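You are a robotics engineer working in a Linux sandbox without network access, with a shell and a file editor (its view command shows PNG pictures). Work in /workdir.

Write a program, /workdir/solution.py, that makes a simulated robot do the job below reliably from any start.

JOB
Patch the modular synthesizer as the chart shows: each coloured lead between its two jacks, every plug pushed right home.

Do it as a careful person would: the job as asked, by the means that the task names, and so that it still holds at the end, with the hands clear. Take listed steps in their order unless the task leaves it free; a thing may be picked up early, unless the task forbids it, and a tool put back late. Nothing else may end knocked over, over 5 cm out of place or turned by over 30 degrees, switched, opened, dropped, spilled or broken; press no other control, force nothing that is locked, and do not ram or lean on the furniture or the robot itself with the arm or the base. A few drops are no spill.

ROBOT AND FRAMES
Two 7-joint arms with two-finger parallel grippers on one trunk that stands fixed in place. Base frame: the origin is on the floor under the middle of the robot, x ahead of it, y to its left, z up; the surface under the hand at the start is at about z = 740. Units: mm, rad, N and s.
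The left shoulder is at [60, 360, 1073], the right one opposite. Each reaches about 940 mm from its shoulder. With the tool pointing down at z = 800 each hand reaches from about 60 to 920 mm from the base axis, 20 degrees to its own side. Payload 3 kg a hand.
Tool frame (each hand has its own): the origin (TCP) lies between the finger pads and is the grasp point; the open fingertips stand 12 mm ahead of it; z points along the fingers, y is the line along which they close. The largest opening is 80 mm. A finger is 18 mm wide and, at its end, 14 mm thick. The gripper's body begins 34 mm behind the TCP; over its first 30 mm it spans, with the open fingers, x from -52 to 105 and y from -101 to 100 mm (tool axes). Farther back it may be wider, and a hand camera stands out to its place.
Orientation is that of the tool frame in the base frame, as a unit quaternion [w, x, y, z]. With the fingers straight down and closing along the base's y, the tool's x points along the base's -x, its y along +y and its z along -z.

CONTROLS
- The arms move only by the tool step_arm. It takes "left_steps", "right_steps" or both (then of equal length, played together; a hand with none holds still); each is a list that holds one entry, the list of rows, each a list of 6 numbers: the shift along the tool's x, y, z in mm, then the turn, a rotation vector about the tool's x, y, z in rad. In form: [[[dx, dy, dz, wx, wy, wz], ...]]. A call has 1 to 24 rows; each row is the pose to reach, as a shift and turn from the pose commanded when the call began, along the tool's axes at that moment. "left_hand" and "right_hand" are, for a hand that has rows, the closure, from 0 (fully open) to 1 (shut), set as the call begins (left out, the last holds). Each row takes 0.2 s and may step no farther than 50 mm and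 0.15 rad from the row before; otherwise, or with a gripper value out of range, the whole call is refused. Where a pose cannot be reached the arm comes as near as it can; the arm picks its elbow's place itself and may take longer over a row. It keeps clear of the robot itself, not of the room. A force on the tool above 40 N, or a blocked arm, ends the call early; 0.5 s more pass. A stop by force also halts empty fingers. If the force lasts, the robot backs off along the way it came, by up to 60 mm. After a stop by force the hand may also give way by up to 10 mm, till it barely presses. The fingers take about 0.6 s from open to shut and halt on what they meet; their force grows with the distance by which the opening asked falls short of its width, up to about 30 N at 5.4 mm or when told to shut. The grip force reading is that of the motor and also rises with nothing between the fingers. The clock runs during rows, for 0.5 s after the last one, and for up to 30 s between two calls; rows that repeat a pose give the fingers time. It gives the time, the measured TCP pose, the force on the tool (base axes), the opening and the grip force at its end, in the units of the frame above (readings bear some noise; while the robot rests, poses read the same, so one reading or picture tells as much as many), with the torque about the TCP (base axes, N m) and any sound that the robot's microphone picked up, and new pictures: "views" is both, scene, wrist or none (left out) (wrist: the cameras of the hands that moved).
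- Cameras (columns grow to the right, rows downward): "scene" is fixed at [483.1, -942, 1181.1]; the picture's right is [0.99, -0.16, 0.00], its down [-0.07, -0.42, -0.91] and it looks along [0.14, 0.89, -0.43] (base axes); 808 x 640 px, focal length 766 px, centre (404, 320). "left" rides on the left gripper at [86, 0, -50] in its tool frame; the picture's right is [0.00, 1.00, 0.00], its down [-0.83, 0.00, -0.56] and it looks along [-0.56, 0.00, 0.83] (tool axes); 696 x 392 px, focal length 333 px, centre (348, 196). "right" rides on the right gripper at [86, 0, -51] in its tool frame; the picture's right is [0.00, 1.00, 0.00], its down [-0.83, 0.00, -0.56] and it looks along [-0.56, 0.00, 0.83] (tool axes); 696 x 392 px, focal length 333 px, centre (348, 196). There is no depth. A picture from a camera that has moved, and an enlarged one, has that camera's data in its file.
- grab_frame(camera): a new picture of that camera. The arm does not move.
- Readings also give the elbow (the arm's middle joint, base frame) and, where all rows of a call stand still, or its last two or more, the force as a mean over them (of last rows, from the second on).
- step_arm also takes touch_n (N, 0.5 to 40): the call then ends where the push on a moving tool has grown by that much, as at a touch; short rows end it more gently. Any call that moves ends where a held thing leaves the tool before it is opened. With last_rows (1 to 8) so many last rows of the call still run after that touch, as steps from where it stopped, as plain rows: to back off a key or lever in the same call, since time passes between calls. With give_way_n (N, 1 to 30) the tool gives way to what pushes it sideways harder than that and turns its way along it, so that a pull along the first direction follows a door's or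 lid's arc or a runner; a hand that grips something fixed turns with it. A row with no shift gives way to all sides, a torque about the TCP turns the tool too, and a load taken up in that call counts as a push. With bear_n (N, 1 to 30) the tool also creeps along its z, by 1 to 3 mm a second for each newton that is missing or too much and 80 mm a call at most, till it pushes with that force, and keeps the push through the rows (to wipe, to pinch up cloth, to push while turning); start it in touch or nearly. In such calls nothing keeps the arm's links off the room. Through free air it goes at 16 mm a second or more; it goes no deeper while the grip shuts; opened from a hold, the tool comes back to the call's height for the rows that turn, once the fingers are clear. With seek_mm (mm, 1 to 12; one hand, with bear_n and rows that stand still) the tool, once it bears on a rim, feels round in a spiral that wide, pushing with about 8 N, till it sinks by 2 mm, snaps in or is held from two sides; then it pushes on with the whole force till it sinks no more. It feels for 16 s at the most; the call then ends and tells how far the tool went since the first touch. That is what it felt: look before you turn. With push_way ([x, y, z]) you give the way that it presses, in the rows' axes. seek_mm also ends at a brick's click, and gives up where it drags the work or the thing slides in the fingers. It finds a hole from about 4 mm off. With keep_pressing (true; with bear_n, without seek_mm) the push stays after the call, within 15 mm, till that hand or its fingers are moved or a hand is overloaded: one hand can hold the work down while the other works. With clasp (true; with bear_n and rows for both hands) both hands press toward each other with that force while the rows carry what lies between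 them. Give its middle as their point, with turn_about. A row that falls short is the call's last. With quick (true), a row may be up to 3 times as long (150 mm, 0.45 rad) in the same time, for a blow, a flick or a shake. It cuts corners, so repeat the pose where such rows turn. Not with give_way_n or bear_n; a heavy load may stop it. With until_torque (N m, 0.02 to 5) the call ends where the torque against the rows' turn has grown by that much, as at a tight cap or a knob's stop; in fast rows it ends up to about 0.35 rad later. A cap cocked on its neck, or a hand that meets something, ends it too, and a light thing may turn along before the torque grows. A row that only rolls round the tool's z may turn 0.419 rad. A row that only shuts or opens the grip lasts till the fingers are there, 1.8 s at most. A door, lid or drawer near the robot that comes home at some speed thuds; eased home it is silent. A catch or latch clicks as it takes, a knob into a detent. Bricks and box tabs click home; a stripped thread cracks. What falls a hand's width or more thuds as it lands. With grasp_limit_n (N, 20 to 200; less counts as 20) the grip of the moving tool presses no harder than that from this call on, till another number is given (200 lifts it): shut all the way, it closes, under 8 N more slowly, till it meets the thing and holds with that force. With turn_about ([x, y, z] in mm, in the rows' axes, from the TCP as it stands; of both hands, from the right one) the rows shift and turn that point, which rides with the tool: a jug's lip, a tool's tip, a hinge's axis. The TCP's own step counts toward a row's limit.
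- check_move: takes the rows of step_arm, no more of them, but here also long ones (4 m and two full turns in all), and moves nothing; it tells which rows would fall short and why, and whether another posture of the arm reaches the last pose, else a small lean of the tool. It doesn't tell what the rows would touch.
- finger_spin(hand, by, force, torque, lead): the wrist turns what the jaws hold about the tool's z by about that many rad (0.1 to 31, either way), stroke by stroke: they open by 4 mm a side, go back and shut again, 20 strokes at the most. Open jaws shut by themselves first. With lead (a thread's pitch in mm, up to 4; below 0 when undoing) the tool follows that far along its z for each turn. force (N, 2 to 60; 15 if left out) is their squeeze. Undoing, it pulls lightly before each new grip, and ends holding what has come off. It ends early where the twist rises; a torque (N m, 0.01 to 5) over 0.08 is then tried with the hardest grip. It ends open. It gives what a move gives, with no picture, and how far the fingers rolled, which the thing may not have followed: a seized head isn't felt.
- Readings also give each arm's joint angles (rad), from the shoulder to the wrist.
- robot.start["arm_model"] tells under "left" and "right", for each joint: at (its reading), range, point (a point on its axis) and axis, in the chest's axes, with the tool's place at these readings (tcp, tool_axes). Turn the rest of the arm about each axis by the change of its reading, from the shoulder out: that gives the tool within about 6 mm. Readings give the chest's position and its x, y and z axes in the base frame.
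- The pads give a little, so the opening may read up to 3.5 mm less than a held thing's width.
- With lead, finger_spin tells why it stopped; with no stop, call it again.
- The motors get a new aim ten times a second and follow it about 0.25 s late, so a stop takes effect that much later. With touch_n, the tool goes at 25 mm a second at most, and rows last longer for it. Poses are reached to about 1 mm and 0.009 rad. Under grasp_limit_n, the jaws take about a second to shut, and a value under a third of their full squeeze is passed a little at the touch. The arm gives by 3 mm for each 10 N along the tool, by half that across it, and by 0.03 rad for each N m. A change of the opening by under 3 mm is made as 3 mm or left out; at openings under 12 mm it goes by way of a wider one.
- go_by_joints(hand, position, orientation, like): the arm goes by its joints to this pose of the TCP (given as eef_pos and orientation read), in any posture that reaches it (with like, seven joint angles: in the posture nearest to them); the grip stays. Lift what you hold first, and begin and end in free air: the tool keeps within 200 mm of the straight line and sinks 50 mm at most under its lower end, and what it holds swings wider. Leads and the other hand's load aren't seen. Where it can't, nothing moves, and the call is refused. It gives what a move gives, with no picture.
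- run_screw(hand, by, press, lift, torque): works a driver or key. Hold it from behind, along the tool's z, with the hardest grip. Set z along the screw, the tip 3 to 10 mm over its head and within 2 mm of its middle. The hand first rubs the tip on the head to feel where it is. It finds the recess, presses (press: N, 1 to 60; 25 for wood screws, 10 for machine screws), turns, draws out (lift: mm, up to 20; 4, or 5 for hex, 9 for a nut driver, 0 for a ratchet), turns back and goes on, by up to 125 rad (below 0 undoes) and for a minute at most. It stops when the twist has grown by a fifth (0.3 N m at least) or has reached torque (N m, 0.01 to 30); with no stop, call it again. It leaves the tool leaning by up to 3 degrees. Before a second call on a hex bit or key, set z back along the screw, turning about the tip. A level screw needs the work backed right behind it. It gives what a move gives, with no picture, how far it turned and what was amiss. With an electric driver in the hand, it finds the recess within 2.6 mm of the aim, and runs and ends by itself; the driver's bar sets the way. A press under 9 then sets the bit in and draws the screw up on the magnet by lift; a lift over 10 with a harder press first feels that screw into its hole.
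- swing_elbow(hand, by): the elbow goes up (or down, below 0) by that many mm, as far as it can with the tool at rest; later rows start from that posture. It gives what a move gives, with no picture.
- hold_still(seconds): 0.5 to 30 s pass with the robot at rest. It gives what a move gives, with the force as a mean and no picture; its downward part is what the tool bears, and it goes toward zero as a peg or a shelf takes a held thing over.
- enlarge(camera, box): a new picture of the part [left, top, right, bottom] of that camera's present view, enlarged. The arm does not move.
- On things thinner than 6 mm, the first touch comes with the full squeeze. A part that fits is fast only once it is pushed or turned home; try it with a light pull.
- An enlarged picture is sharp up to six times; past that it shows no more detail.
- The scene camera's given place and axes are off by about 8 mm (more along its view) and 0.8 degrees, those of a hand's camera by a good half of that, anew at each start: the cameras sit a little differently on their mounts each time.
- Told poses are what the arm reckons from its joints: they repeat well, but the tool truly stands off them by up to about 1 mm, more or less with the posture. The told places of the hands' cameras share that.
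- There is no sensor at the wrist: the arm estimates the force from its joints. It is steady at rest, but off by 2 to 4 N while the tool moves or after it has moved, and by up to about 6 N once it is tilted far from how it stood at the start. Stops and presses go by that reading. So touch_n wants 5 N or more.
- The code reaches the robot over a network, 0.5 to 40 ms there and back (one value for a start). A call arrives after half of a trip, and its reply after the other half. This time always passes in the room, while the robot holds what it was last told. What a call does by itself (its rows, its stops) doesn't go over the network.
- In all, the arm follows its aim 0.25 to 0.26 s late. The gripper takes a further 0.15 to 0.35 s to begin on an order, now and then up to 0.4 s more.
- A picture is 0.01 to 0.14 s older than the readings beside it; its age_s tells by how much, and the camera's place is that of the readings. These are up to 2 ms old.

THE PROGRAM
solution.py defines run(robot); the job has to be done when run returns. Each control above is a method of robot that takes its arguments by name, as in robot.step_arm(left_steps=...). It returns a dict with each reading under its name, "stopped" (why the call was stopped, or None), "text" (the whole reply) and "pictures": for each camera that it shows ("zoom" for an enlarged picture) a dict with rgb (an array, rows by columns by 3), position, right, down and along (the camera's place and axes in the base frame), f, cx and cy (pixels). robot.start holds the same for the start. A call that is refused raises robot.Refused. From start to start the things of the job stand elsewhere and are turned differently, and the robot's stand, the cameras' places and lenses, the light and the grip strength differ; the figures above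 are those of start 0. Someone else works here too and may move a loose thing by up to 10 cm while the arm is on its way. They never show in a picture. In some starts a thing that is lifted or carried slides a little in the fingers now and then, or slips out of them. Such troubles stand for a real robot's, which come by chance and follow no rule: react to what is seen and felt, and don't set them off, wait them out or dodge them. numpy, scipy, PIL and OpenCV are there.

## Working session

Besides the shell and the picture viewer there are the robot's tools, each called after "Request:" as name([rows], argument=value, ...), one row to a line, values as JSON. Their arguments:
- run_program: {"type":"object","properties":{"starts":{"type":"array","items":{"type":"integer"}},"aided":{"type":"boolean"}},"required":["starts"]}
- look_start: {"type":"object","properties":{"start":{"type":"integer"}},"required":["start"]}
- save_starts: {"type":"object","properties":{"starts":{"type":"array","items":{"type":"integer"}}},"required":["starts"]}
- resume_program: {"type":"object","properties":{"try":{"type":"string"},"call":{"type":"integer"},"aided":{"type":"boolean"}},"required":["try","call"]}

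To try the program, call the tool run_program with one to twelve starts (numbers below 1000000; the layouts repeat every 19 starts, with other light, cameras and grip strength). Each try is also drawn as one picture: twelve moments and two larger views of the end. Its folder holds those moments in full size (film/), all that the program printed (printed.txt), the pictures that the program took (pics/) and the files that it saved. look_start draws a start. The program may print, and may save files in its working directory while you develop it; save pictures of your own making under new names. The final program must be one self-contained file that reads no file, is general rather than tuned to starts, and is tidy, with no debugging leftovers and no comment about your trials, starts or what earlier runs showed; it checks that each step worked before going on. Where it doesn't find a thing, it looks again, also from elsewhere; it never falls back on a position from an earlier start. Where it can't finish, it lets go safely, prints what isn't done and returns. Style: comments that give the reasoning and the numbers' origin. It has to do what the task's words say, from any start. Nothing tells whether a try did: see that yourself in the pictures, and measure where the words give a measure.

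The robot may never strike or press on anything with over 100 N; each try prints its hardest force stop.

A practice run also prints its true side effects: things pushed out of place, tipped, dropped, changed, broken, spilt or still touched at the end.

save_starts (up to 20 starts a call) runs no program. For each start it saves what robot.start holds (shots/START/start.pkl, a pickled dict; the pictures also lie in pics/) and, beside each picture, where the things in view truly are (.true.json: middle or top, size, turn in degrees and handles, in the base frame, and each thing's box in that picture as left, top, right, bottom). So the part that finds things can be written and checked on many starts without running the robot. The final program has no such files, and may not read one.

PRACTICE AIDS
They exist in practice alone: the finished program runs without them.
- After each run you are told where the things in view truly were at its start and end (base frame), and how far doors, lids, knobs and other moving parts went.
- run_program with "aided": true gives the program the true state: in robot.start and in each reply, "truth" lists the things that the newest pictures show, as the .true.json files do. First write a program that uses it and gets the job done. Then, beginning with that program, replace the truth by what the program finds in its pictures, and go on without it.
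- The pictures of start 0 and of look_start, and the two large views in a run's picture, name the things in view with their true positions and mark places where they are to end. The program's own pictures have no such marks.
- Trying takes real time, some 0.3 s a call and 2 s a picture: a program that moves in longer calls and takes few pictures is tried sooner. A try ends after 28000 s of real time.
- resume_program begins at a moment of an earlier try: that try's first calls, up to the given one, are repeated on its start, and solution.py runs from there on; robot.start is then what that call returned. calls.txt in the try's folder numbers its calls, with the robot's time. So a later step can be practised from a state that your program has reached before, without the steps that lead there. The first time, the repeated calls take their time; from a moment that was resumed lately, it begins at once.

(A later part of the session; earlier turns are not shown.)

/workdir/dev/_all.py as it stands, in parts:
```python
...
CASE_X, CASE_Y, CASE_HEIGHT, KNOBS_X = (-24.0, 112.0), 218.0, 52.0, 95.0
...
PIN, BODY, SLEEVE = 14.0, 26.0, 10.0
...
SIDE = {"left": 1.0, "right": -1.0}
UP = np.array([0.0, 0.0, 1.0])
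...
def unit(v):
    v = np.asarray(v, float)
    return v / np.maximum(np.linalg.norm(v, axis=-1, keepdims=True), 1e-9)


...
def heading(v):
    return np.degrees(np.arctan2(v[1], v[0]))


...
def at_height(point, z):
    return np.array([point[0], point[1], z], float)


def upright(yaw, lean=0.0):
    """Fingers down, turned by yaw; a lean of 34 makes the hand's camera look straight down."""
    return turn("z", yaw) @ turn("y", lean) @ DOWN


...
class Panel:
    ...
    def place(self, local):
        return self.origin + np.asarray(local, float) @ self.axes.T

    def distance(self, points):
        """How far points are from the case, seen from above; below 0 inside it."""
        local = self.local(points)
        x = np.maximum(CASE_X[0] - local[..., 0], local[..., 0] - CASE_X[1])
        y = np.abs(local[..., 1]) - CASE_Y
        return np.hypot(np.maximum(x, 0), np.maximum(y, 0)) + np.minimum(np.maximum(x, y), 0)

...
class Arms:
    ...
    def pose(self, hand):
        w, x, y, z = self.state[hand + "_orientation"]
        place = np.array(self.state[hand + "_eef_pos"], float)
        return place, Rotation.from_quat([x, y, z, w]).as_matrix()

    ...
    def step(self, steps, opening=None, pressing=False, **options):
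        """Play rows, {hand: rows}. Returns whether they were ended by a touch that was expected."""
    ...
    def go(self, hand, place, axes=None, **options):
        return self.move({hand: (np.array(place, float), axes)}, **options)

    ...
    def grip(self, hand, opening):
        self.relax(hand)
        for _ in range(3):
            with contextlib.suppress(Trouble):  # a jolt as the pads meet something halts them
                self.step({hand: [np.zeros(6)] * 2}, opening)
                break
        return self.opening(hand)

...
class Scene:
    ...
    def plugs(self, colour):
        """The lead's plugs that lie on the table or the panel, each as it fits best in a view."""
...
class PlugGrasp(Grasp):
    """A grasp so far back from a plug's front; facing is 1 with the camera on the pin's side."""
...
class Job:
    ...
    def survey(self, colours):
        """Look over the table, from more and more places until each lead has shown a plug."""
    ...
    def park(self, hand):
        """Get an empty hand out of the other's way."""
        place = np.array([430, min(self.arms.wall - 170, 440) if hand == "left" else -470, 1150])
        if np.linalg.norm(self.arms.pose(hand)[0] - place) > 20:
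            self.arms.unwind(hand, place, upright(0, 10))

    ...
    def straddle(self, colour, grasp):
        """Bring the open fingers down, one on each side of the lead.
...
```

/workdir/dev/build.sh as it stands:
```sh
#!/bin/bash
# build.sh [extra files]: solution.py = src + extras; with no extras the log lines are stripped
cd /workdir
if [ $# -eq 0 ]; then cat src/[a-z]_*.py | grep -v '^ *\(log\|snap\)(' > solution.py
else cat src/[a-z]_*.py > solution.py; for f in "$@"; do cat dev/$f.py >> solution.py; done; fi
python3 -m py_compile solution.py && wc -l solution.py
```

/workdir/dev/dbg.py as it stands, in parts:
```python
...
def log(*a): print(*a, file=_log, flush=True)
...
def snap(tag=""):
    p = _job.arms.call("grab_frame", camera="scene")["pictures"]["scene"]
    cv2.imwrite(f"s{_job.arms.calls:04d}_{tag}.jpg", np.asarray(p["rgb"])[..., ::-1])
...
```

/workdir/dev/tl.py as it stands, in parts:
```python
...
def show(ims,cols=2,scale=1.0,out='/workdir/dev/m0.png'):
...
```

```bash
cd /workdir; cut -c1-150 runs/027_start11/log.txt | sed -e 's/q=\[[^]]*\]*//' | head -80
```

```text
    v000 left __init__ f=333
    v001 right __init__ f=333
    v002 left _run f=333
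    v003 right _run f=333
    c4 t=32.2 unwind L p=[ 429.5  330.6 1149.9] F=[ 1.5 -0.7  1.6] op=0.0  ey=323 {'hand': 'left'}  
    c5 t=35.7 _patch R p=[ 712.9 -309.2  942.9] F=[ 1.5 -0.6  0.3] op=0.0  ey=-393 {'right_hand': 1.0}  
    c6 t=38.1 _patch R p=[ 713.3 -307.9  823. ] F=[ 1.6 -1.1  1.4] op=0.0  ey=-402   
    c7 t=40.4 _patch R p=[ 714.4 -308.7  792.2] F=[ 2.3  0.5 -0.6] op=0.0  ey=-402 {'touch_n': 8}  
    c9 t=42.0 _patch R p=[ 714.  -300.6  792.4] F=[ 1.7 -2.5  0. ] op=0.0  ey=-399 {'touch_n': 30}  
    c10 t=43.8 _patch R p=[ 713.8 -300.3  792.3] F=[  0.5 -17.3   1.1] op=0.0  ey=-398 {'touch_n': 30}  
    c11 t=45.9 _patch R p=[ 715.3 -282.6  792. ] F=[  0.7 -17.2   0.3] op=0.0  ey=-390 {'touch_n': 30}  
    c12 t=47.5 _patch R p=[ 715.8 -275.8  792. ] F=[  1.5 -18.7   0. ] op=0.0  ey=-387 {'touch_n': 30}  
    c13 t=49.2 _patch R p=[ 715.7 -263.2  792.1] F=[  2.2 -15.3  -1.2] op=0.0  ey=-382 {'touch_n': 30}  
    c14 t=50.5 _patch R p=[ 716.  -263.   792.1] F=[ -1.7 -24.4   0.4] op=0.0  ey=-382 {'touch_n': 30}  
    c16 t=51.9 _patch R p=[ 715.7 -263.   792.2] F=[ 3.5 -7.8 -2. ] op=0.0  ey=-382   
    c17 t=53.5 rise R p=[ 715.6 -259.1  838.9] F=[ 1.  -0.4  0. ] op=0.0  ey=-382   
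    c18 t=55.4 rise R p=[ 715.6 -263.1  988.5] F=[ 0.6 -0.9 -0.1] op=0.0  ey=-377   
== round 1 after call 18, real 40 s, cpu 1 s, seated []
    c19 t=59.1 look_from L p=[ 632.   260.4 1050.3] F=[ 1.5 -2.9  0.1] op=0.0  ey=356 {'left_hand': 1.0, 'right_
    c19 t=59.1 look_from R p=[ 632.2 -259.8 1050.1] F=[ 1.2 -0.5 -0.9] op=0.0  ey=-350 {'left_hand': 1.0, 'right
    v004 left survey f=333
    v005 right survey f=333
ROUND green anchor None jack 1 ('right', array([ 568.8, -262.7,  746. ]), -147, 0, True) pinned True
    c22 t=66.5 unwind L p=[ 430.   372.3 1149.6] F=[ 2.4 -0.3  1.1] op=0.0  ey=313 {'hand': 'left'}  
    c23 t=68.8 pick R p=[ 568.4 -263.   942.5] F=[ 1.7  1.1 -0.5] op=0.0  ey=-348   
    c24 t=70.5 aim R p=[ 588.2 -291.1  822.8] F=[ 1.  -1.8 -0.3] op=19.9  ey=-370 {'right_hand': 0.74}  
    v006 right aim f=333
    c26 t=71.9 aim R p=[ 548.9 -233.8  822.4] F=[ 2.  -1.1 -1.2] op=19.9  ey=-348 {'right_hand': 0.74}  
    v007 right aim f=333
    aimed (array([ 569. , -263. ,  745.9]), array([-47.9, -30.9,   0.6]), 0.96, False)
    c28 t=74.7 straddle R p=[ 569.2 -263.   797.9] F=[ 1.2 -0.8 -0.6] op=19.9  ey=-358 {'right_hand': 0.74}  
    c29 t=76.0 straddle R p=[ 568.9 -263.   766.6] F=[ 1.  -0.2  1.1] op=19.9  ey=-355   
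    c30 t=77.7 touch_down R p=[ 568.3 -263.4  755.1] F=[ 1.8 -0.5  1.5] op=19.9  ey=-354 {'touch_n': 6}  
    c31 t=79.9 touch_down R p=[ 568.6 -263.4  752.6] F=[ 1.  -1.5  4.3] op=19.9  ey=-354 {'touch_n': 6}  
    c32 t=80.8 relax R p=[ 568.5 -263.5  752.7] F=[ 1.5 -1.5  1.9] op=19.9  ey=-354   
    c33 t=82.1 pick R p=[ 568.5 -263.4  752.7] F=[ 1.6 -1.5  1.6] op=10.3  ey=-354 {'right_hand': 1.0}  
    c34 t=85.7 hold_case L p=[734.6  38.7 959. ] F=[ 0.9 -0.4  0.9] op=14.1  ey=284 {'left_hand': 0.82}  
    c35 t=88.2 hold_case L p=[753.   31.4 816.5] F=[ 2.6 -1.1  1.5] op=14.1  ey=267   
    c36 t=89.8 touch_down L p=[753.4  31.3 806.9] F=[ 1.1 -0.4  0.8] op=14.1  ey=266 {'touch_n': 6}  
    c37 t=91.7 touch_down L p=[752.1  31.  803.7] F=[ 1.5 -0.8  0.8] op=14.1  ey=266 {'touch_n': 6}  
    c38 t=92.7 press L p=[752.2  31.2 802.8] F=[-0.9  0.2  6.2] op=14.1  ey=266   
    c39 t=93.6 press L p=[752.1  31.2 802.8] F=[-0.1 -0.2 10.3] op=14.1  ey=266   
    c40 t=94.5 press L p=[752.1  31.2 802.8] F=[ 1.9 -0.9 13. ] op=14.1  ey=266   
    c41 t=95.5 press L p=[751.9  31.  802.9] F=[ 0.7 -0.5 15. ] op=13.9  ey=266   
    c42 t=96.4 press L p=[751.9  31.  802.9] F=[-0.5  0.4 17.9] op=13.9  ey=266   
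    c43 t=97.8 draw_out R p=[ 569.6 -262.9  765.8] F=[ 5.2  2.7 -0.8] op=10.3  ey=-355   
    c44 t=99.6 draw_out R p=[ 521.6 -293.5  766. ] F=[ 0.7 -0.1 -0.7] op=0.0  ey=-365   stopped in row 5 (right 
TROUBLE a move was stopped in row 5 (right hand): the held thing left the tool; the commanded pose is now the measured one
    c46 t=100.6 relax L p=[753.5  29.5 814.6] F=[1.2 0.2 0.8] op=14.1  ey=265   
    c47 t=101.7 withdraw L p=[753.6  29.4 814.5] F=[1.2 0.3 0.7] op=19.9  ey=265 {'left_hand': 0.75}  
    c48 t=103.2 withdraw L p=[751.3  30.9 852.7] F=[ 1.2 -1.3  0.3] op=19.9  ey=270   
    c49 t=105.0 withdraw L p=[ 733.6   39.2 1001.7] F=[ 1.1 -1.5  1. ] op=19.9  ey=283   
    c50 t=108.5 unwind L p=[ 429.4  371.2 1150.1] F=[ 1.3 -1.7  1.4] op=19.9  ey=312 {'hand': 'left'}  
    c51 t=110.2 withdraw R p=[ 520.8 -293.6  816.5] F=[0.8 0.8 0.7] op=0.0  ey=-366   
    c52 t=112.2 withdraw R p=[ 521.  -293.1 1000.4] F=[0.9 1.6 0.5] op=0.0  ey=-338   
    c53 t=113.9 unwind R p=[ 429.5 -470.  1149.8] F=[ 1.1 -0.1 -1.4] op=0.0  ey=-311 {'hand': 'right'}  
END seated [] real 129 s
```

View /workdir/runs/027_start11/film.png

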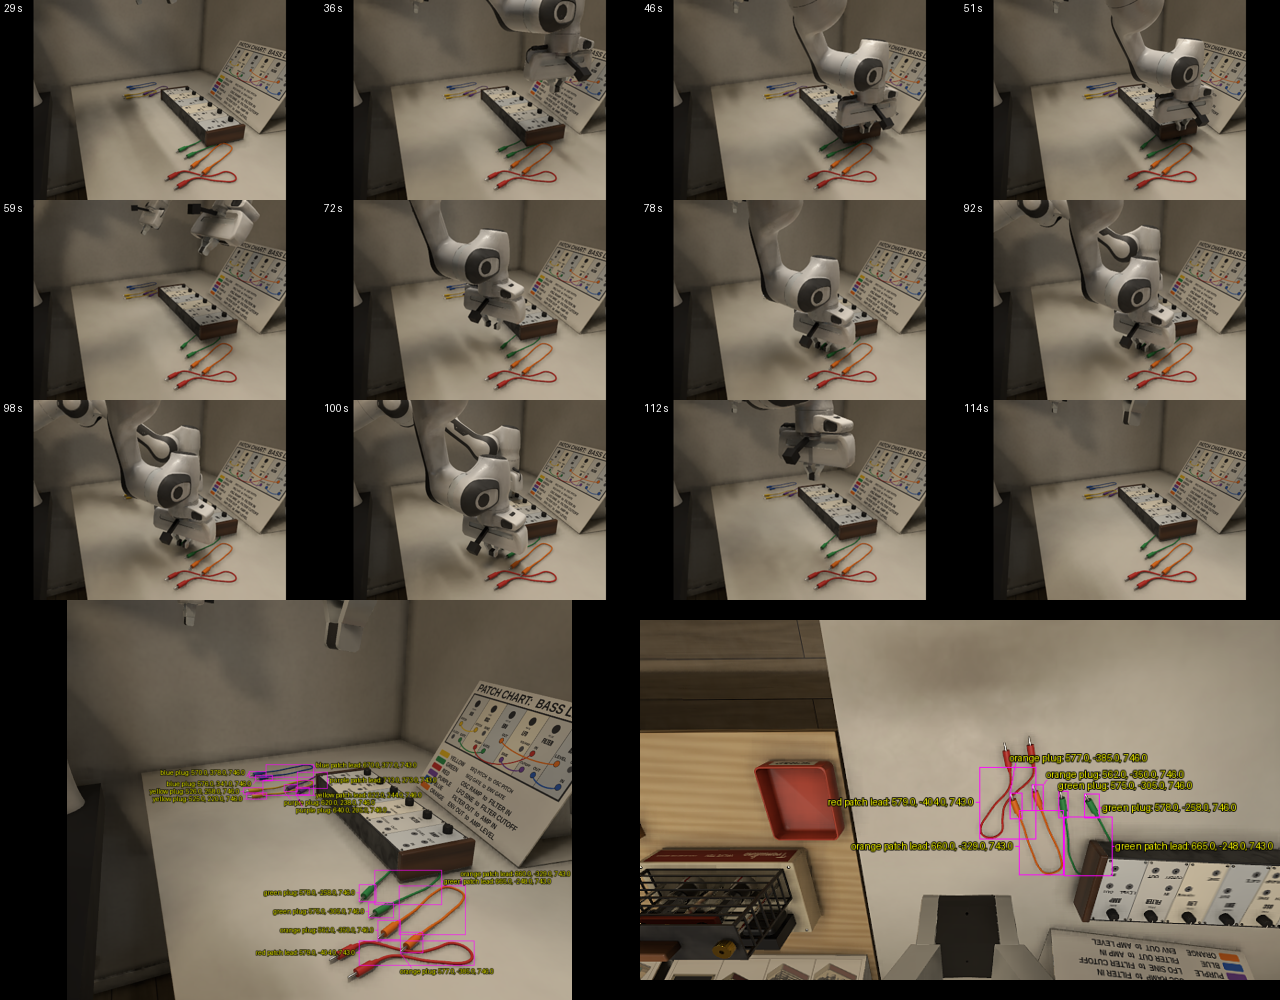

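```bash
cd /workdir; tail -42 runs/025_start11/solution.py; cut -c1-150 runs/025_start11/log.txt | sed -e 's/q=\[[^]]*\]*//' | sed -n 10,60p
```

```text
    job.patch()
MAX_ROUNDS = 4
for _n in ("insert", "rake", "drag_out"): _after(_n)
_run0 = _run
def _run(robot):
    """finds the saved state that belongs to the moment from which this try resumes"""
    global STATE, START
    import glob, re
    for f in glob.glob("/workdir/runs/02[4-9]_start*/log.txt") + glob.glob("/workdir/runs/03?_start*/log.txt"):
        d = f[:-8]
        if "PANEL" not in open(f).read(): continue
        t = None
        for l in open(f):
            m = re.match(r"    c\d+ t=([\d.]+) \w+ ([LR]) p=\[([^]]*)\]", l)
            if m: t, h, p = float(m[1]), {"L": "left", "R": "right"}[m[2]], np.array(m[3].split(), float)
            m = re.match(r"== round \d+ after call (\d+)", l)
            if m and abs(t - robot.start["time_s"]) < 6 and np.abs(p - robot.start[h + "_eef_pos"]).max() < 0.35:
                STATE, START = f"{d}/state{int(m[1]):04d}.pkl", f"/workdir/shots/{int(d.split('start')[1]) % 19}/start.pkl"
    print(STATE)
    _run0(robot)
def _patch(self):
    arms = self.arms
    self.survey(["green"]); self.colour = "green"
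    plug = sorted(self.scene.plugs("green"), key=lambda p: -p.front[1])[WHICH]
    grasp = PlugGrasp("right", plug, BODY + 10.5, 1, 0, self.panel.table)
    self.park("left")
    arms.go("right", grasp.place + 190 * UP, grasp.axes)
    grasp = self.straddle("green", grasp)
    log("width", arms.grip("right", 0))
    spot = self.panel.place([65, HOLD_Y, FINGERTIP])
    self.hold_case("left", spot)
    arms.go("right", grasp.place + 5 * UP, speed=60, pressing=True)
    way = level(HEAD)
    for k in range(26):
        axes = arms.pose("right")[1]
        st = arms.step({"right": [[*(way * s) @ axes, 0, 0, 0] for s in (5, 10)]}, pressing=True)
        log("   left F", arms.force("left"), arms.pose("left")[0])
        if k % 5 == 4: snap("pull")
        if st: break
    snap("end")
Job.patch = _patch
WHICH, HOLD_Y, HEAD = 0, 68, 190
    c8 t=39.8 _patch R p=[ 590.5 -262.7  942.2] F=[ 2.5 -0.6 -1.5] op=0.0  ey=-366   
    c9 t=41.5 aim R p=[ 600.  -297.   823.3] F=[ 2.2 -0.5  0.4] op=19.9  ey=-400 {'right_hand': 0.74}  
    v006 right aim f=333
    c11 t=42.9 aim R p=[ 582.1 -228.9  821.9] F=[ 1.4 -0.7 -0.5] op=19.9  ey=-373 {'right_hand': 0.74}  
    v007 right aim f=333
    aimed (array([ 555. , -271.6,  745.9]), array([-55.5, -12.9,   1.2]), 1.0, False)
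    c13 t=45.5 straddle R p=[ 590.6 -263.1  798.1] F=[0.9 0.6 1.6] op=19.9  ey=-387 {'right_hand': 0.74}  
    c14 t=46.8 straddle R p=[ 590.6 -262.6  767. ] F=[ 0.1 -0.4  0.4] op=19.9  ey=-389   
    c15 t=48.6 touch_down R p=[ 590.1 -264.2  755.5] F=[ 1.1 -0.5  0.1] op=19.9  ey=-389 {'touch_n': 6}  
    c16 t=50.6 touch_down R p=[ 590.3 -263.   752.7] F=[ 1.8 -0.1  0.7] op=19.9  ey=-388 {'touch_n': 6}  stopped
    c17 t=52.1 _patch R p=[ 590.3 -263.   752.7] F=[ 1.8 -0.2  0.5] op=6.1  ey=-388 {'right_hand': 1.0}  
width 6.1
    c18 t=55.7 hold_case L p=[724.8   7.3 958.8] F=[ 1.3 -0.5  1.2] op=14.1  ey=270 {'left_hand': 0.82}  
    c19 t=58.4 hold_case L p=[751.5  -6.  816.1] F=[ 1.  -0.8  1.4] op=14.1  ey=244   
    c20 t=59.9 touch_down L p=[750.   -6.5 807.2] F=[ 1.5 -0.7  0.6] op=14.1  ey=244 {'touch_n': 6}  
    c21 t=62.1 touch_down L p=[751.4  -6.5 803. ] F=[ 0.8 -0.1  0.1] op=14.1  ey=242 {'touch_n': 6}  
    c22 t=63.0 press L p=[751.5  -6.7 802.9] F=[-0.8  0.6  4.7] op=14.1  ey=242   
    c23 t=63.9 press L p=[751.5  -7.  803. ] F=[-0.6  0.4 11. ] op=14.1  ey=242   
    c24 t=64.9 press L p=[751.6  -7.  802.9] F=[-1.5  1.4 12.7] op=14.1  ey=242   
    c25 t=65.8 press L p=[751.5  -6.9 802.9] F=[-0.5 -0.8 15. ] op=13.7  ey=242   
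    c26 t=66.8 press L p=[751.5  -6.9 802.9] F=[-0.6  0.9 16.4] op=13.7  ey=242   
    c27 t=67.5 _patch R p=[ 591.1 -263.8  756.8] F=[ 1.9  0.  -0.3] op=6.1  ey=-389   
    c28 t=68.4 _patch R p=[ 584.9 -263.3  758.6] F=[13.2  3.1 -1.9] op=6.1  ey=-388   
   left F [-1.2  0.8 17. ] [751.4  -7.2 803. ]
    c29 t=69.3 _patch R p=[ 576.2 -265.4  758.6] F=[15.5  3.7 -2.5] op=6.1  ey=-388   
   left F [-3.5  1.5 17.2] [750.6  -7.1 803.1]
    c30 t=70.3 _patch R p=[ 567.1 -266.1  759.2] F=[18.6  4.4 -2.8] op=6.1  ey=-387   
   left F [-9.8  3.2 19.4] [749.3  -7.4 802.9]
    c31 t=71.2 _patch R p=[ 558.4 -267.7  760.2] F=[20.6  6.4 -3. ] op=6.1  ey=-387   
   left F [-14.3   2.6  21.7] [747.7  -8.1 803. ]
    c32 t=72.2 _patch R p=[ 548.9 -269.   759.9] F=[21.2  7.4 -3.3] op=6.3  ey=-386   
   left F [-13.8   0.8  17.5] [746.7  -9.2 802.9]
    c34 t=73.2 _patch R p=[ 539.8 -269.6  760.7] F=[22.7  8.  -5. ] op=6.3  ey=-385   
   left F [-17.    0.4  22.3] [746.6  -9.5 802.9]
    c35 t=74.1 _patch R p=[ 530.2 -270.6  760.4] F=[25.9 11.8 -3.4] op=6.5  ey=-385   
   left F [-17.3   0.   22.1] [746.4  -9.6 802.9]
    c36 t=75.0 _patch R p=[ 520.6 -270.8  761.3] F=[24.8 13.4 -5.8] op=6.5  ey=-384   
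   left F [-15.4   0.8  21. ] [746.6  -9.5 802.9]
    c37 t=76.0 _patch R p=[ 511.  -272.1  761.2] F=[27.1 15.6 -4.3] op=6.5  ey=-383   
   left F [-15.    0.7  22.4] [747.2  -9.5 802.8]
    c38 t=76.9 _patch R p=[ 501.5 -273.4  761.5] F=[28.6 17.2 -5.2] op=6.5  ey=-382   
   left F [-14.3  -2.3  21.7] [747.1 -10.  802.9]
    c40 t=77.9 _patch R p=[ 491.8 -274.5  762. ] F=[28.5 18.9 -4.8] op=6.5  ey=-381   
   left F [-14.8  -3.1  22.2] [746.4 -11.1 802.9]
    c41 t=78.8 _patch R p=[ 483.2 -275.3  762.5] F=[30.6 20.8 -5.9] op=6.7  ey=-380   
   left F [-16.3  -4.8  22.2] [745.3 -12.7 802.9]
    c42 t=80.0 _patch R p=[ 478.2 -274.   762.8] F=[ 8.3  5.7 -0.5] op=6.5  ey=-378   stopped in row 2 (right ha
   left F [-1.7 -1.3  2.2] [744.  -14.9 802.9]
END seated [] real 119 s
```

```bash
cd /workdir; cat > dev/x8.py <<'E'
def _patch(self):
    arms, hand = self.arms, "right"
    self.survey(["green"]); self.colour = "green"
    panel = self.panel
    plug = sorted(self.scene.plugs("green"), key=lambda p: -p.front[1])[WHICH]
    grasp = PlugGrasp(hand, plug, BODY + 10.5, 1, 0, self.panel.table)
    pts = self.scene.on_table["green"]; pts = pts[panel.distance(pts) < 12]
    line = grasp.point - np.arange(0, 200, 2.)[:, None] * grasp.way
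    entry = at_height(line[np.argmax(panel.distance(line) < 2)], panel.table + 2)
    log("entry", entry)
    self.park("left")
    arms.go(hand, grasp.place + 190 * UP, grasp.axes)
    grasp = self.straddle("green", grasp)
    log("width", arms.grip(hand, 0))
    r = np.linalg.norm(grasp.point - entry); out = unit(at_height(grasp.point - entry, 0))
    for el in (20, 40, 55, 70):
        ax = upright(heading(-grasp.way), -el * LEAN / 70)
        p = entry + (r - 2) * (np.cos(np.radians(el)) * out + np.sin(np.radians(el)) * UP) - 7 * ax[:, 2]
        arms.go(hand, p, ax, speed=60, pressing=True)
    snap("arc")
    for k in range(22):
        axes = arms.pose(hand)[1]
        way = unit(UP - (0.3 if k < 6 else 0) * out)
        st = arms.step({hand: [[*(way * s) @ axes, 0, 0, 0] for s in (4, 8, 12)]}, pressing=True)
        if k % 4 == 1: snap("pull")
        if st: break
    snap("end")
Job.patch = _patch
WHICH, LEAN = 0, 45
E
dev/build.sh dbg x6 x7 x8
```

```text
1976 solution.py
```

Request:
resume_program(try="024_start11", call=24)

```text
start 11: the program ran to its end; ended at 60 s after 26 calls; force stops 0; side effects: none; picture: runs/028_start11/film.png
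truly, at the start (base frame, mm): blue patch lead middle [670.0, 377.0, 743.0]; blue plug middle [570.0, 378.0, 746.0], turned 100.0 degrees; blue plug middle [576.0, 341.0, 746.0], turned 100.0 degrees; yellow patch lead middle [622.0, 244.0, 746.0]; yellow plug middle [526.0, 258.0, 746.0], turned 88.0 degrees; yellow plug middle [525.0, 220.0, 746.0], turned 88.0 degrees; purple patch lead middle [713.0, 273.0, 743.0]; purple plug middle [620.0, 238.0, 746.0], turned 121.0 degrees; purple plug middle [640.0, 205.0, 746.0], turned 121.0 degrees; green patch lead middle [665.0, -265.0, 743.0]; green plug middle [565.0, -269.0, 746.0], turned 103.0 degrees; green plug middle [574.0, -306.0, 746.0], turned 103.0 degrees; orange patch lead middle [660.0, -329.0, 743.0]; orange plug middle [562.0, -350.0, 746.0], turned 113.0 degrees; orange plug middle [577.0, -385.0, 746.0], turned 113.0 degrees; red patch lead middle [579.0, -404.0, 743.0]
truly, at the end (base frame, mm): blue patch lead middle [670.0, 377.0, 743.0]; blue plug middle [570.0, 378.0, 746.0], turned 100.0 degrees; blue plug middle [576.0, 341.0, 746.0], turned 100.0 degrees; yellow patch lead middle [622.0, 244.0, 746.0]; yellow plug middle [526.0, 258.0, 746.0], turned 88.0 degrees; yellow plug middle [525.0, 220.0, 746.0], turned 88.0 degrees; purple patch lead middle [713.0, 273.0, 743.0]; purple plug middle [620.0, 238.0, 746.0], turned 121.0 degrees; purple plug middle [640.0, 205.0, 746.0], turned 121.0 degrees; green patch lead middle [665.0, -263.0, 746.0]; green plug middle [571.0, -251.0, 753.0], turned 90.0 degrees; green plug middle [574.0, -306.0, 746.0], turned 103.0 degrees; orange patch lead middle [660.0, -329.0, 743.0]; orange plug middle [562.0, -350.0, 746.0], turned 113.0 degrees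; orange plug middle [577.0, -385.0, 746.0], turned 113.0 degrees; red patch lead middle [579.0, -404.0, 743.0]
/workdir/runs/024_start11/state0024.pkl
CRASH s.step({hand: [[*(way * s) @ axes, 0, 0, 0] for s in (4, 8, 12)]}, pressing=True)
  File "solution.py", line 787, in step
    raise Trouble(f"a move was {stopped}")
<run_path>.Trouble: a move was stopped in row 3 (right hand): the held thing left the tool; the commanded pose is now the measured one

seated 0
```

```bash
cd /workdir; cut -c1-150 runs/028_start11/log.txt | sed -e 's/q=\[[^]]*\]*//' | sed -n 8,36p; ls runs/028_start11; cat dev/t11.py; python3 dev/t11.py 028_start11/$(cd runs/028_start11; ls s*arc.jpg) 
```

```text
    v005 right survey f=333
entry [ 646.9 -249.4  742.5]
    c7 t=37.6 unwind L p=[ 429.9  372.4 1149.4] F=[ 0.7 -1.1  0.1] op=0.0  ey=312 {'hand': 'left'}  
    c8 t=39.9 _patch R p=[ 590.1 -262.5  942.9] F=[ 2.4  0.  -0.6] op=0.0  ey=-365   
    c9 t=41.6 aim R p=[ 599.2 -297.1  822.3] F=[ 3.1 -0.2  0.2] op=19.9  ey=-401 {'right_hand': 0.74}  
    v006 right aim f=333
    c11 t=43.0 aim R p=[ 581.5 -229.   822.2] F=[ 1.8 -1.  -0.6] op=19.9  ey=-374 {'right_hand': 0.74}  
    v007 right aim f=333
    aimed (array([ 555.1, -271.7,  745.6]), array([-55.5, -12.9,   1.8]), 0.96, False)
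    c13 t=45.2 straddle R p=[ 591.4 -262.6  797.7] F=[0.4 0.2 0.7] op=19.9  ey=-388 {'right_hand': 0.74}  
    c14 t=46.6 straddle R p=[ 590.3 -264.1  767.1] F=[ 0.6 -0.5  0.5] op=19.9  ey=-387   
    c15 t=48.3 touch_down R p=[ 591.3 -263.   755.4] F=[ 1.6  0.7 -0.6] op=19.9  ey=-385 {'touch_n': 6}  
    c16 t=50.2 touch_down R p=[ 590.8 -263.3  752.6] F=[2.3 0.6 0.5] op=19.9  ey=-385 {'touch_n': 6}  stopped in
    c17 t=51.5 _patch R p=[ 590.7 -263.3  752.6] F=[2.1 0.6 0.2] op=6.1  ey=-385 {'right_hand': 1.0}  
width 6.1
    c18 t=52.9 _patch R p=[ 594.2 -262.   768.8] F=[-0.1 -1.   0.4] op=6.1  ey=-367   
    c19 t=54.2 _patch R p=[ 602.7 -260.8  784.3] F=[ 0.3 -1.4 -1.4] op=6.1  ey=-308   
    c20 t=55.5 _patch R p=[ 611.  -258.7  794.4] F=[-0.1 -0.6 -1.3] op=6.1  ey=-270   
    c21 t=56.5 _patch R p=[ 614.5 -256.5  796.2] F=[ 0.1 -1.8 -0.9] op=6.1  ey=-304   
    c23 t=57.7 _patch R p=[ 617.6 -256.2  807.2] F=[ 1.2 -0.6 -3.5] op=5.9  ey=-306   
    c24 t=58.8 _patch R p=[ 621.7 -255.2  816.6] F=[ 3.9 -0.1 -8.5] op=4.9  ey=-308   
    c26 t=59.8 _patch R p=[ 624.2 -254.9  829.2] F=[ 0.5 -1.9 -0.3] op=0.0  ey=-311   stopped in row 3 (right ha
Traceback (most recent call last):
  File "solution.py", line 1909, in run
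    _run(robot)
    ~~~~^^^^^^^
  File "solution.py", line 1947, in _run
    _run0(robot)
    ~~~~~^^^^^^^
calls.txt
film
film.png
log.txt
pics
printed.txt
s0022_arc.jpg
s0025_pull.jpg
solution.py
v000.pkl
v001.pkl
v002.pkl
v003.pkl
v004.pkl
v005.pkl
v006.pkl
v007.pkl
from tl import *
r='/workdir/runs/'
ims=[cv2.imread(r+f)[100:560,50:760,::-1] for f in sys.argv[1:]]
show(ims,2,1.0)
```

View /workdir/dev/m0.png

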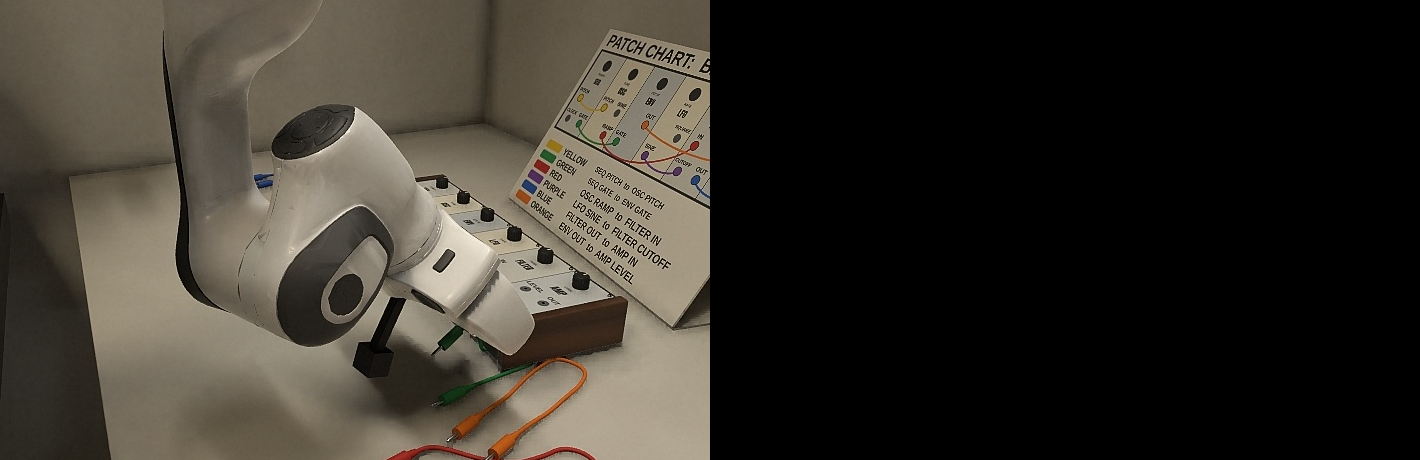

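```bash
cd /workdir; cat > dev/x8.py <<'E'
def _patch(self):
    arms, hand = self.arms, "right"
    self.survey(["green"]); self.colour = "green"
    panel = self.panel
    plug = sorted(self.scene.plugs("green"), key=lambda p: -p.front[1])[WHICH]
    grasp = PlugGrasp(hand, plug, BODY + 10.5, 1, 0, self.panel.table)
    self.park("left")
    arms.go(hand, grasp.place + 190 * UP, grasp.axes)
    grasp = self.straddle("green", grasp)
    log("width", arms.grip(hand, 0))
    corner = panel.place([CASE_X[0] - 10, SIDE[hand] * (CASE_Y - 10), 15])
    arms.go(hand, grasp.place + 20 * UP + 0.2 * at_height(corner - grasp.place, 0), speed=60, pressing=True)
    arms.go(hand, corner, upright(panel.yaw + 90 * SIDE[hand], 55), speed=60, pressing=True)
    snap("arc")
    for k in range(22):
        axes = arms.pose(hand)[1]
        st = arms.step({hand: [[*(UP * s) @ axes, 0, 0, 0] for s in (4, 8, 12)]}, pressing=True)
        if k % 4 == 1: snap("pull")
        if st: break
    snap("end")
Job.patch = _patch
WHICH = 0
E
dev/build.sh dbg x6 x7 x8
```

```text
1969 solution.py
```

Request:
resume_program(try="024_start11", call=24)

```text
start 11: the program ran to its end; ended at 84 s after 50 calls; force stops 0; side effects: wj green lead a is still touched; picture: runs/029_start11/film.png
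truly, at the start (base frame, mm): blue patch lead middle [670.0, 377.0, 743.0]; blue plug middle [570.0, 378.0, 746.0], turned 100.0 degrees; blue plug middle [576.0, 341.0, 746.0], turned 100.0 degrees; yellow patch lead middle [622.0, 244.0, 746.0]; yellow plug middle [526.0, 258.0, 746.0], turned 88.0 degrees; yellow plug middle [525.0, 220.0, 746.0], turned 88.0 degrees; purple patch lead middle [713.0, 273.0, 743.0]; purple plug middle [620.0, 238.0, 746.0], turned 121.0 degrees; purple plug middle [640.0, 205.0, 746.0], turned 121.0 degrees; green patch lead middle [665.0, -265.0, 743.0]; green plug middle [565.0, -269.0, 746.0], turned 103.0 degrees; green plug middle [574.0, -306.0, 746.0], turned 103.0 degrees; orange patch lead middle [660.0, -329.0, 743.0]; orange plug middle [562.0, -350.0, 746.0], turned 113.0 degrees; orange plug middle [577.0, -385.0, 746.0], turned 113.0 degrees; red patch lead middle [579.0, -404.0, 743.0]
truly, at the end (base frame, mm): blue patch lead middle [670.0, 377.0, 743.0]; blue plug middle [570.0, 378.0, 746.0], turned 100.0 degrees; blue plug middle [576.0, 341.0, 746.0], turned 100.0 degrees; yellow patch lead middle [622.0, 244.0, 746.0]; yellow plug middle [526.0, 258.0, 746.0], turned 88.0 degrees; yellow plug middle [525.0, 220.0, 746.0], turned 88.0 degrees; purple patch lead middle [713.0, 273.0, 743.0]; purple plug middle [620.0, 238.0, 746.0], turned 121.0 degrees; purple plug middle [640.0, 205.0, 746.0], turned 121.0 degrees; green patch lead middle [649.0, -252.0, 928.0]; green plug middle [637.0, -265.0, 1092.0], turned -2.0 degrees; green plug middle [640.0, -266.0, 772.0], turned 156.0 degrees; orange patch lead middle [663.0, -334.0, 743.0]; orange plug middle [564.0, -351.0, 746.0], turned 107.0 degrees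; orange plug middle [577.0, -385.0, 746.0], turned 113.0 degrees; red patch lead middle [579.0, -404.0, 743.0]
/workdir/runs/024_start11/state0024.pkl
seated 0
```

```bash
cd /workdir; cut -c1-150 runs/029_start11/log.txt | sed -e 's/q=\[[^]]*\]*//' | sed -n 19,50p;  python3 dev/t11.py $(cd runs; ls 029_start11/s0*.jpg | head -6) 
```

```text
    c16 t=51.0 touch_down R p=[ 590.4 -263.3  752.5] F=[-0.4 -1.1  5.4] op=20.1  ey=-387 {'touch_n': 6}  
    c17 t=52.0 relax R p=[ 590.9 -263.3  752.5] F=[0.9 0.  0.1] op=19.9  ey=-388   
    c18 t=53.3 _patch R p=[ 590.9 -263.4  752.6] F=[ 1.3 -0.1 -0.2] op=6.1  ey=-388 {'right_hand': 1.0}  
width 6.1
    c19 t=54.6 _patch R p=[ 599.4 -266.6  772.2] F=[-0.4 -2.1  0.3] op=6.1  ey=-390   
    c20 t=59.0 _patch R p=[ 636.4 -274.9  806.2] F=[-3.9  1.4 -7. ] op=5.9  ey=-528   
    c22 t=60.2 _patch R p=[ 637.5 -276.2  817.4] F=[  1.4   0.5 -11.5] op=6.1  ey=-526   
    c23 t=61.3 _patch R p=[ 637.7 -276.8  831.3] F=[  1.9   1.6 -12.1] op=6.1  ey=-524   
    c25 t=62.5 _patch R p=[ 637.8 -276.8  843. ] F=[  2.6   0.4 -11.7] op=6.1  ey=-521   
    c26 t=63.6 _patch R p=[ 637.4 -276.4  854.6] F=[  1.8   1.3 -13.9] op=6.1  ey=-519   
    c27 t=64.8 _patch R p=[ 637.9 -276.6  867.1] F=[  3.    0.9 -14.2] op=6.1  ey=-516   
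    c28 t=65.9 _patch R p=[ 637.6 -277.1  878.5] F=[  1.2   1.1 -14.8] op=6.1  ey=-516   
    c30 t=67.1 _patch R p=[ 637.8 -277.   890.3] F=[  0.7   1.2 -13.3] op=6.1  ey=-513   
    c31 t=68.3 _patch R p=[ 638.  -276.8  902.1] F=[  1.4   1.1 -15.1] op=6.1  ey=-510   
    c32 t=69.4 _patch R p=[ 637.8 -277.1  915.4] F=[  0.4   1.6 -15.7] op=6.1  ey=-506   
    c33 t=70.5 _patch R p=[ 638.2 -277.4  926.7] F=[  0.4   0.4 -17.1] op=6.1  ey=-503   
    c35 t=71.7 _patch R p=[ 637.8 -277.5  939.5] F=[  1.5   1.  -16.4] op=6.1  ey=-499   
    c36 t=72.9 _patch R p=[ 637.8 -276.9  950.1] F=[  0.8   2.5 -19.1] op=6.1  ey=-495   
    c37 t=74.0 _patch R p=[ 638.1 -277.3  963.6] F=[  2.2   1.7 -17. ] op=6.1  ey=-494   
    c38 t=75.1 _patch R p=[ 638.4 -277.5  974.6] F=[  0.2   2.3 -20.7] op=6.1  ey=-490   
    c40 t=76.3 _patch R p=[ 637.7 -277.2  986.3] F=[  0.8   2.2 -19.3] op=6.1  ey=-486   
    c41 t=77.5 _patch R p=[ 637.6 -277.3  999.2] F=[  1.9   2.3 -18.9] op=6.1  ey=-481   
    c42 t=78.6 _patch R p=[ 638.1 -277.6 1013.8] F=[ 0.1  0.6 -4.6] op=6.1  ey=-476   
    c43 t=79.7 _patch R p=[ 637.9 -277.8 1023. ] F=[-0.1  0.  -2.5] op=6.1  ey=-472   
    c45 t=80.9 _patch R p=[ 637.2 -277.9 1034.9] F=[-0.8  0.5 -3.2] op=6.1  ey=-467   
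    c46 t=82.1 _patch R p=[ 637.4 -278.2 1047. ] F=[-0.1  0.4 -4.5] op=6.1  ey=-462   
    c47 t=83.2 _patch R p=[ 637.  -278.  1059.1] F=[-0.8 -0.1 -4.2] op=6.1  ey=-456   
    c48 t=84.3 _patch R p=[ 637.3 -278.3 1071.2] F=[-0.7 -0.1 -3.8] op=6.1  ey=-451   
END seated [] real 135 s
```

View /workdir/dev/m0.png

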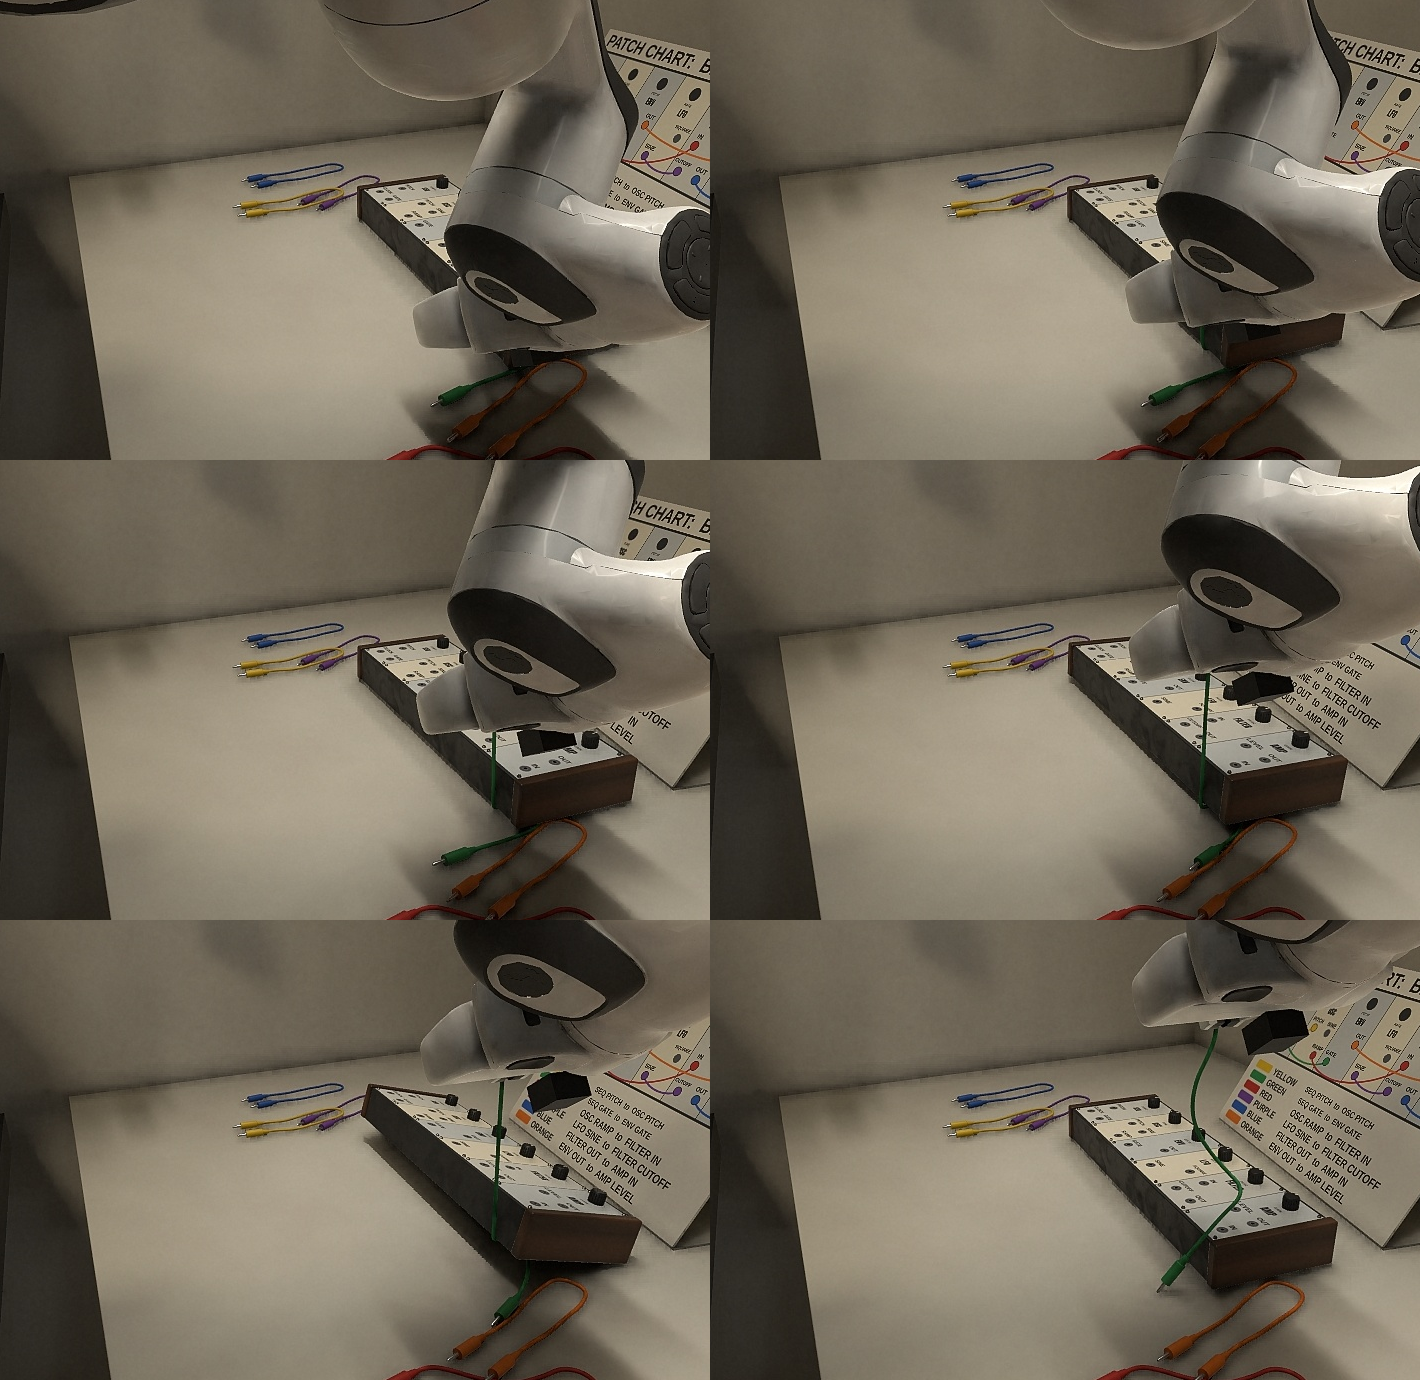

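```bash
cd /workdir; sed -i 's/^WHICH = 0/WHICH = 1/; s/if k % 4 == 1: snap/if k % 2 == 1: snap/' dev/x8.py; dev/build.sh dbg x6 x7 x8; grep -c heard runs/029_start11/log.txt
```

```text
1969 solution.py
0
```

Request:
resume_program(try="024_start11", call=24)

```text
start 11: the program ran to its end; ended at 83 s after 54 calls; force stops 0; side effects: wj green lead b is still touched; picture: runs/030_start11/film.png
truly, at the start (base frame, mm): blue patch lead middle [670.0, 377.0, 743.0]; blue plug middle [570.0, 378.0, 746.0], turned 100.0 degrees; blue plug middle [576.0, 341.0, 746.0], turned 100.0 degrees; yellow patch lead middle [622.0, 244.0, 746.0]; yellow plug middle [526.0, 258.0, 746.0], turned 88.0 degrees; yellow plug middle [525.0, 220.0, 746.0], turned 88.0 degrees; purple patch lead middle [713.0, 273.0, 743.0]; purple plug middle [620.0, 238.0, 746.0], turned 121.0 degrees; purple plug middle [640.0, 205.0, 746.0], turned 121.0 degrees; green patch lead middle [665.0, -265.0, 743.0]; green plug middle [565.0, -269.0, 746.0], turned 103.0 degrees; green plug middle [574.0, -306.0, 746.0], turned 103.0 degrees; orange patch lead middle [660.0, -329.0, 743.0]; orange plug middle [562.0, -350.0, 746.0], turned 113.0 degrees; orange plug middle [577.0, -385.0, 746.0], turned 113.0 degrees; red patch lead middle [579.0, -404.0, 743.0]
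truly, at the end (base frame, mm): blue patch lead middle [670.0, 377.0, 743.0]; blue plug middle [570.0, 378.0, 746.0], turned 100.0 degrees; blue plug middle [576.0, 341.0, 746.0], turned 100.0 degrees; yellow patch lead middle [622.0, 244.0, 746.0]; yellow plug middle [526.0, 258.0, 746.0], turned 88.0 degrees; yellow plug middle [525.0, 220.0, 746.0], turned 88.0 degrees; purple patch lead middle [713.0, 273.0, 743.0]; purple plug middle [620.0, 238.0, 746.0], turned 121.0 degrees; purple plug middle [640.0, 205.0, 746.0], turned 121.0 degrees; green patch lead middle [626.0, -270.0, 912.0]; green plug middle [616.0, -247.0, 749.0], turned -37.0 degrees; green plug middle [637.0, -265.0, 1091.0], turned -3.0 degrees; orange patch lead middle [660.0, -330.0, 743.0]; orange plug middle [562.0, -350.0, 746.0], turned 112.0 degrees; orange plug middle [577.0, -385.0, 746.0], turned 113.0 degrees; red patch lead middle [579.0, -404.0, 743.0]
/workdir/runs/024_start11/state0024.pkl
seated 0
```

```bash
cd /workdir; cut -c1-150 runs/030_start11/log.txt | sed -e 's/q=\[[^]]*\]*//' | sed -n 19,50p; cat > dev/t22.py <<'E'
from tl import *
r='/workdir/runs/'
ims=[cv2.imread(r+f)[220:560,380:760,::-1] for f in sys.argv[1:]]
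show(ims,4,0.9)
E
python3 dev/t22.py $(cd runs; ls 030_start11/s0*.jpg | head -12) 
```

```text
    c16 t=50.4 touch_down R p=[ 598.8 -300.1  752.5] F=[ 1.9  0.8 -0.2] op=19.9  ey=-403 {'touch_n': 6}  stopped
    c17 t=51.7 _patch R p=[ 600.  -300.8  752.6] F=[ 1.6  0.9 -0.4] op=6.1  ey=-403 {'right_hand': 1.0}  
width 6.1
    c18 t=53.0 _patch R p=[ 606.3 -295.6  772.7] F=[-0.4 -1.3  0.7] op=6.1  ey=-401   
    c19 t=57.4 _patch R p=[ 636.9 -278.3  805.6] F=[-3.3 -1.5 -9.4] op=5.9  ey=-524   
    c21 t=58.6 _patch R p=[ 638.  -278.6  817.8] F=[ 1.2 -1.9 -9. ] op=6.1  ey=-522   
    c22 t=59.7 _patch R p=[ 638.1 -278.9  830.3] F=[ 1.3 -0.7 -9.4] op=6.1  ey=-520   
    c24 t=60.9 _patch R p=[ 637.7 -278.4  841.4] F=[ 1.1 -1.7 -9.6] op=6.1  ey=-518   
    c25 t=62.0 _patch R p=[ 637.6 -278.1  853.5] F=[ 2.3 -2.9 -9.6] op=6.1  ey=-515   
    c27 t=63.2 _patch R p=[ 638.2 -278.1  865.5] F=[  3.   -1.5 -11.2] op=6.1  ey=-516   
    c28 t=64.4 _patch R p=[ 638.3 -278.   877.5] F=[  2.8  -1.8 -12.4] op=6.1  ey=-513   
    c30 t=65.6 _patch R p=[ 638.2 -278.   891.1] F=[  1.6  -0.8 -13.6] op=6.1  ey=-509   
    c31 t=66.7 _patch R p=[ 638.  -278.1  902.3] F=[  1.5  -0.6 -13. ] op=6.1  ey=-506   
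    c33 t=67.9 _patch R p=[ 637.7 -277.7  913.7] F=[  2.2  -1.7 -14.5] op=6.1  ey=-502   
    c34 t=69.0 _patch R p=[ 637.4 -277.6  926. ] F=[  0.   0. -19.] op=6.1  ey=-498   
    c36 t=70.2 _patch R p=[ 637.2 -277.5  938.4] F=[  0.5  -0.7 -18.2] op=6.1  ey=-495   
    c37 t=71.4 _patch R p=[ 637.1 -278.1  950.3] F=[ -0.1  -0.4 -19.1] op=6.1  ey=-491   
    c39 t=72.7 _patch R p=[ 637.7 -278.   962.6] F=[ -0.9   0.8 -19. ] op=6.1  ey=-490   
    c40 t=73.8 _patch R p=[ 637.4 -277.6  974.7] F=[  0.4   0.1 -20.4] op=6.1  ey=-485   
    c42 t=75.0 _patch R p=[ 637.1 -278.1  986.5] F=[ -1.2  -0.7 -20.9] op=6.1  ey=-481   
    c43 t=76.2 _patch R p=[ 637.2 -278.3  998.6] F=[ -1.    0.1 -19.6] op=6.1  ey=-476   
    c45 t=77.4 _patch R p=[ 637.  -278.4 1010.8] F=[  0.1   0.5 -19.6] op=6.1  ey=-471   
    c46 t=78.5 _patch R p=[ 637.8 -277.9 1022.6] F=[  0.    0.5 -19.4] op=6.1  ey=-466   
    c48 t=79.7 _patch R p=[ 637.2 -277.6 1034. ] F=[  0.8   1.1 -17.8] op=6.1  ey=-461   
    c49 t=80.8 _patch R p=[ 637.1 -277.6 1046.8] F=[ -0.4   1.7 -18.6] op=6.1  ey=-455   
    c51 t=82.0 _patch R p=[ 637.9 -277.6 1061.5] F=[-0.8  1.1 -4. ] op=6.1  ey=-450   
    c52 t=83.2 _patch R p=[ 637.1 -278.2 1070.7] F=[ -1.4  -0.1 -15.5] op=6.1  ey=-445  ['heard: thud'] 
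END seated [] real 114 s
```

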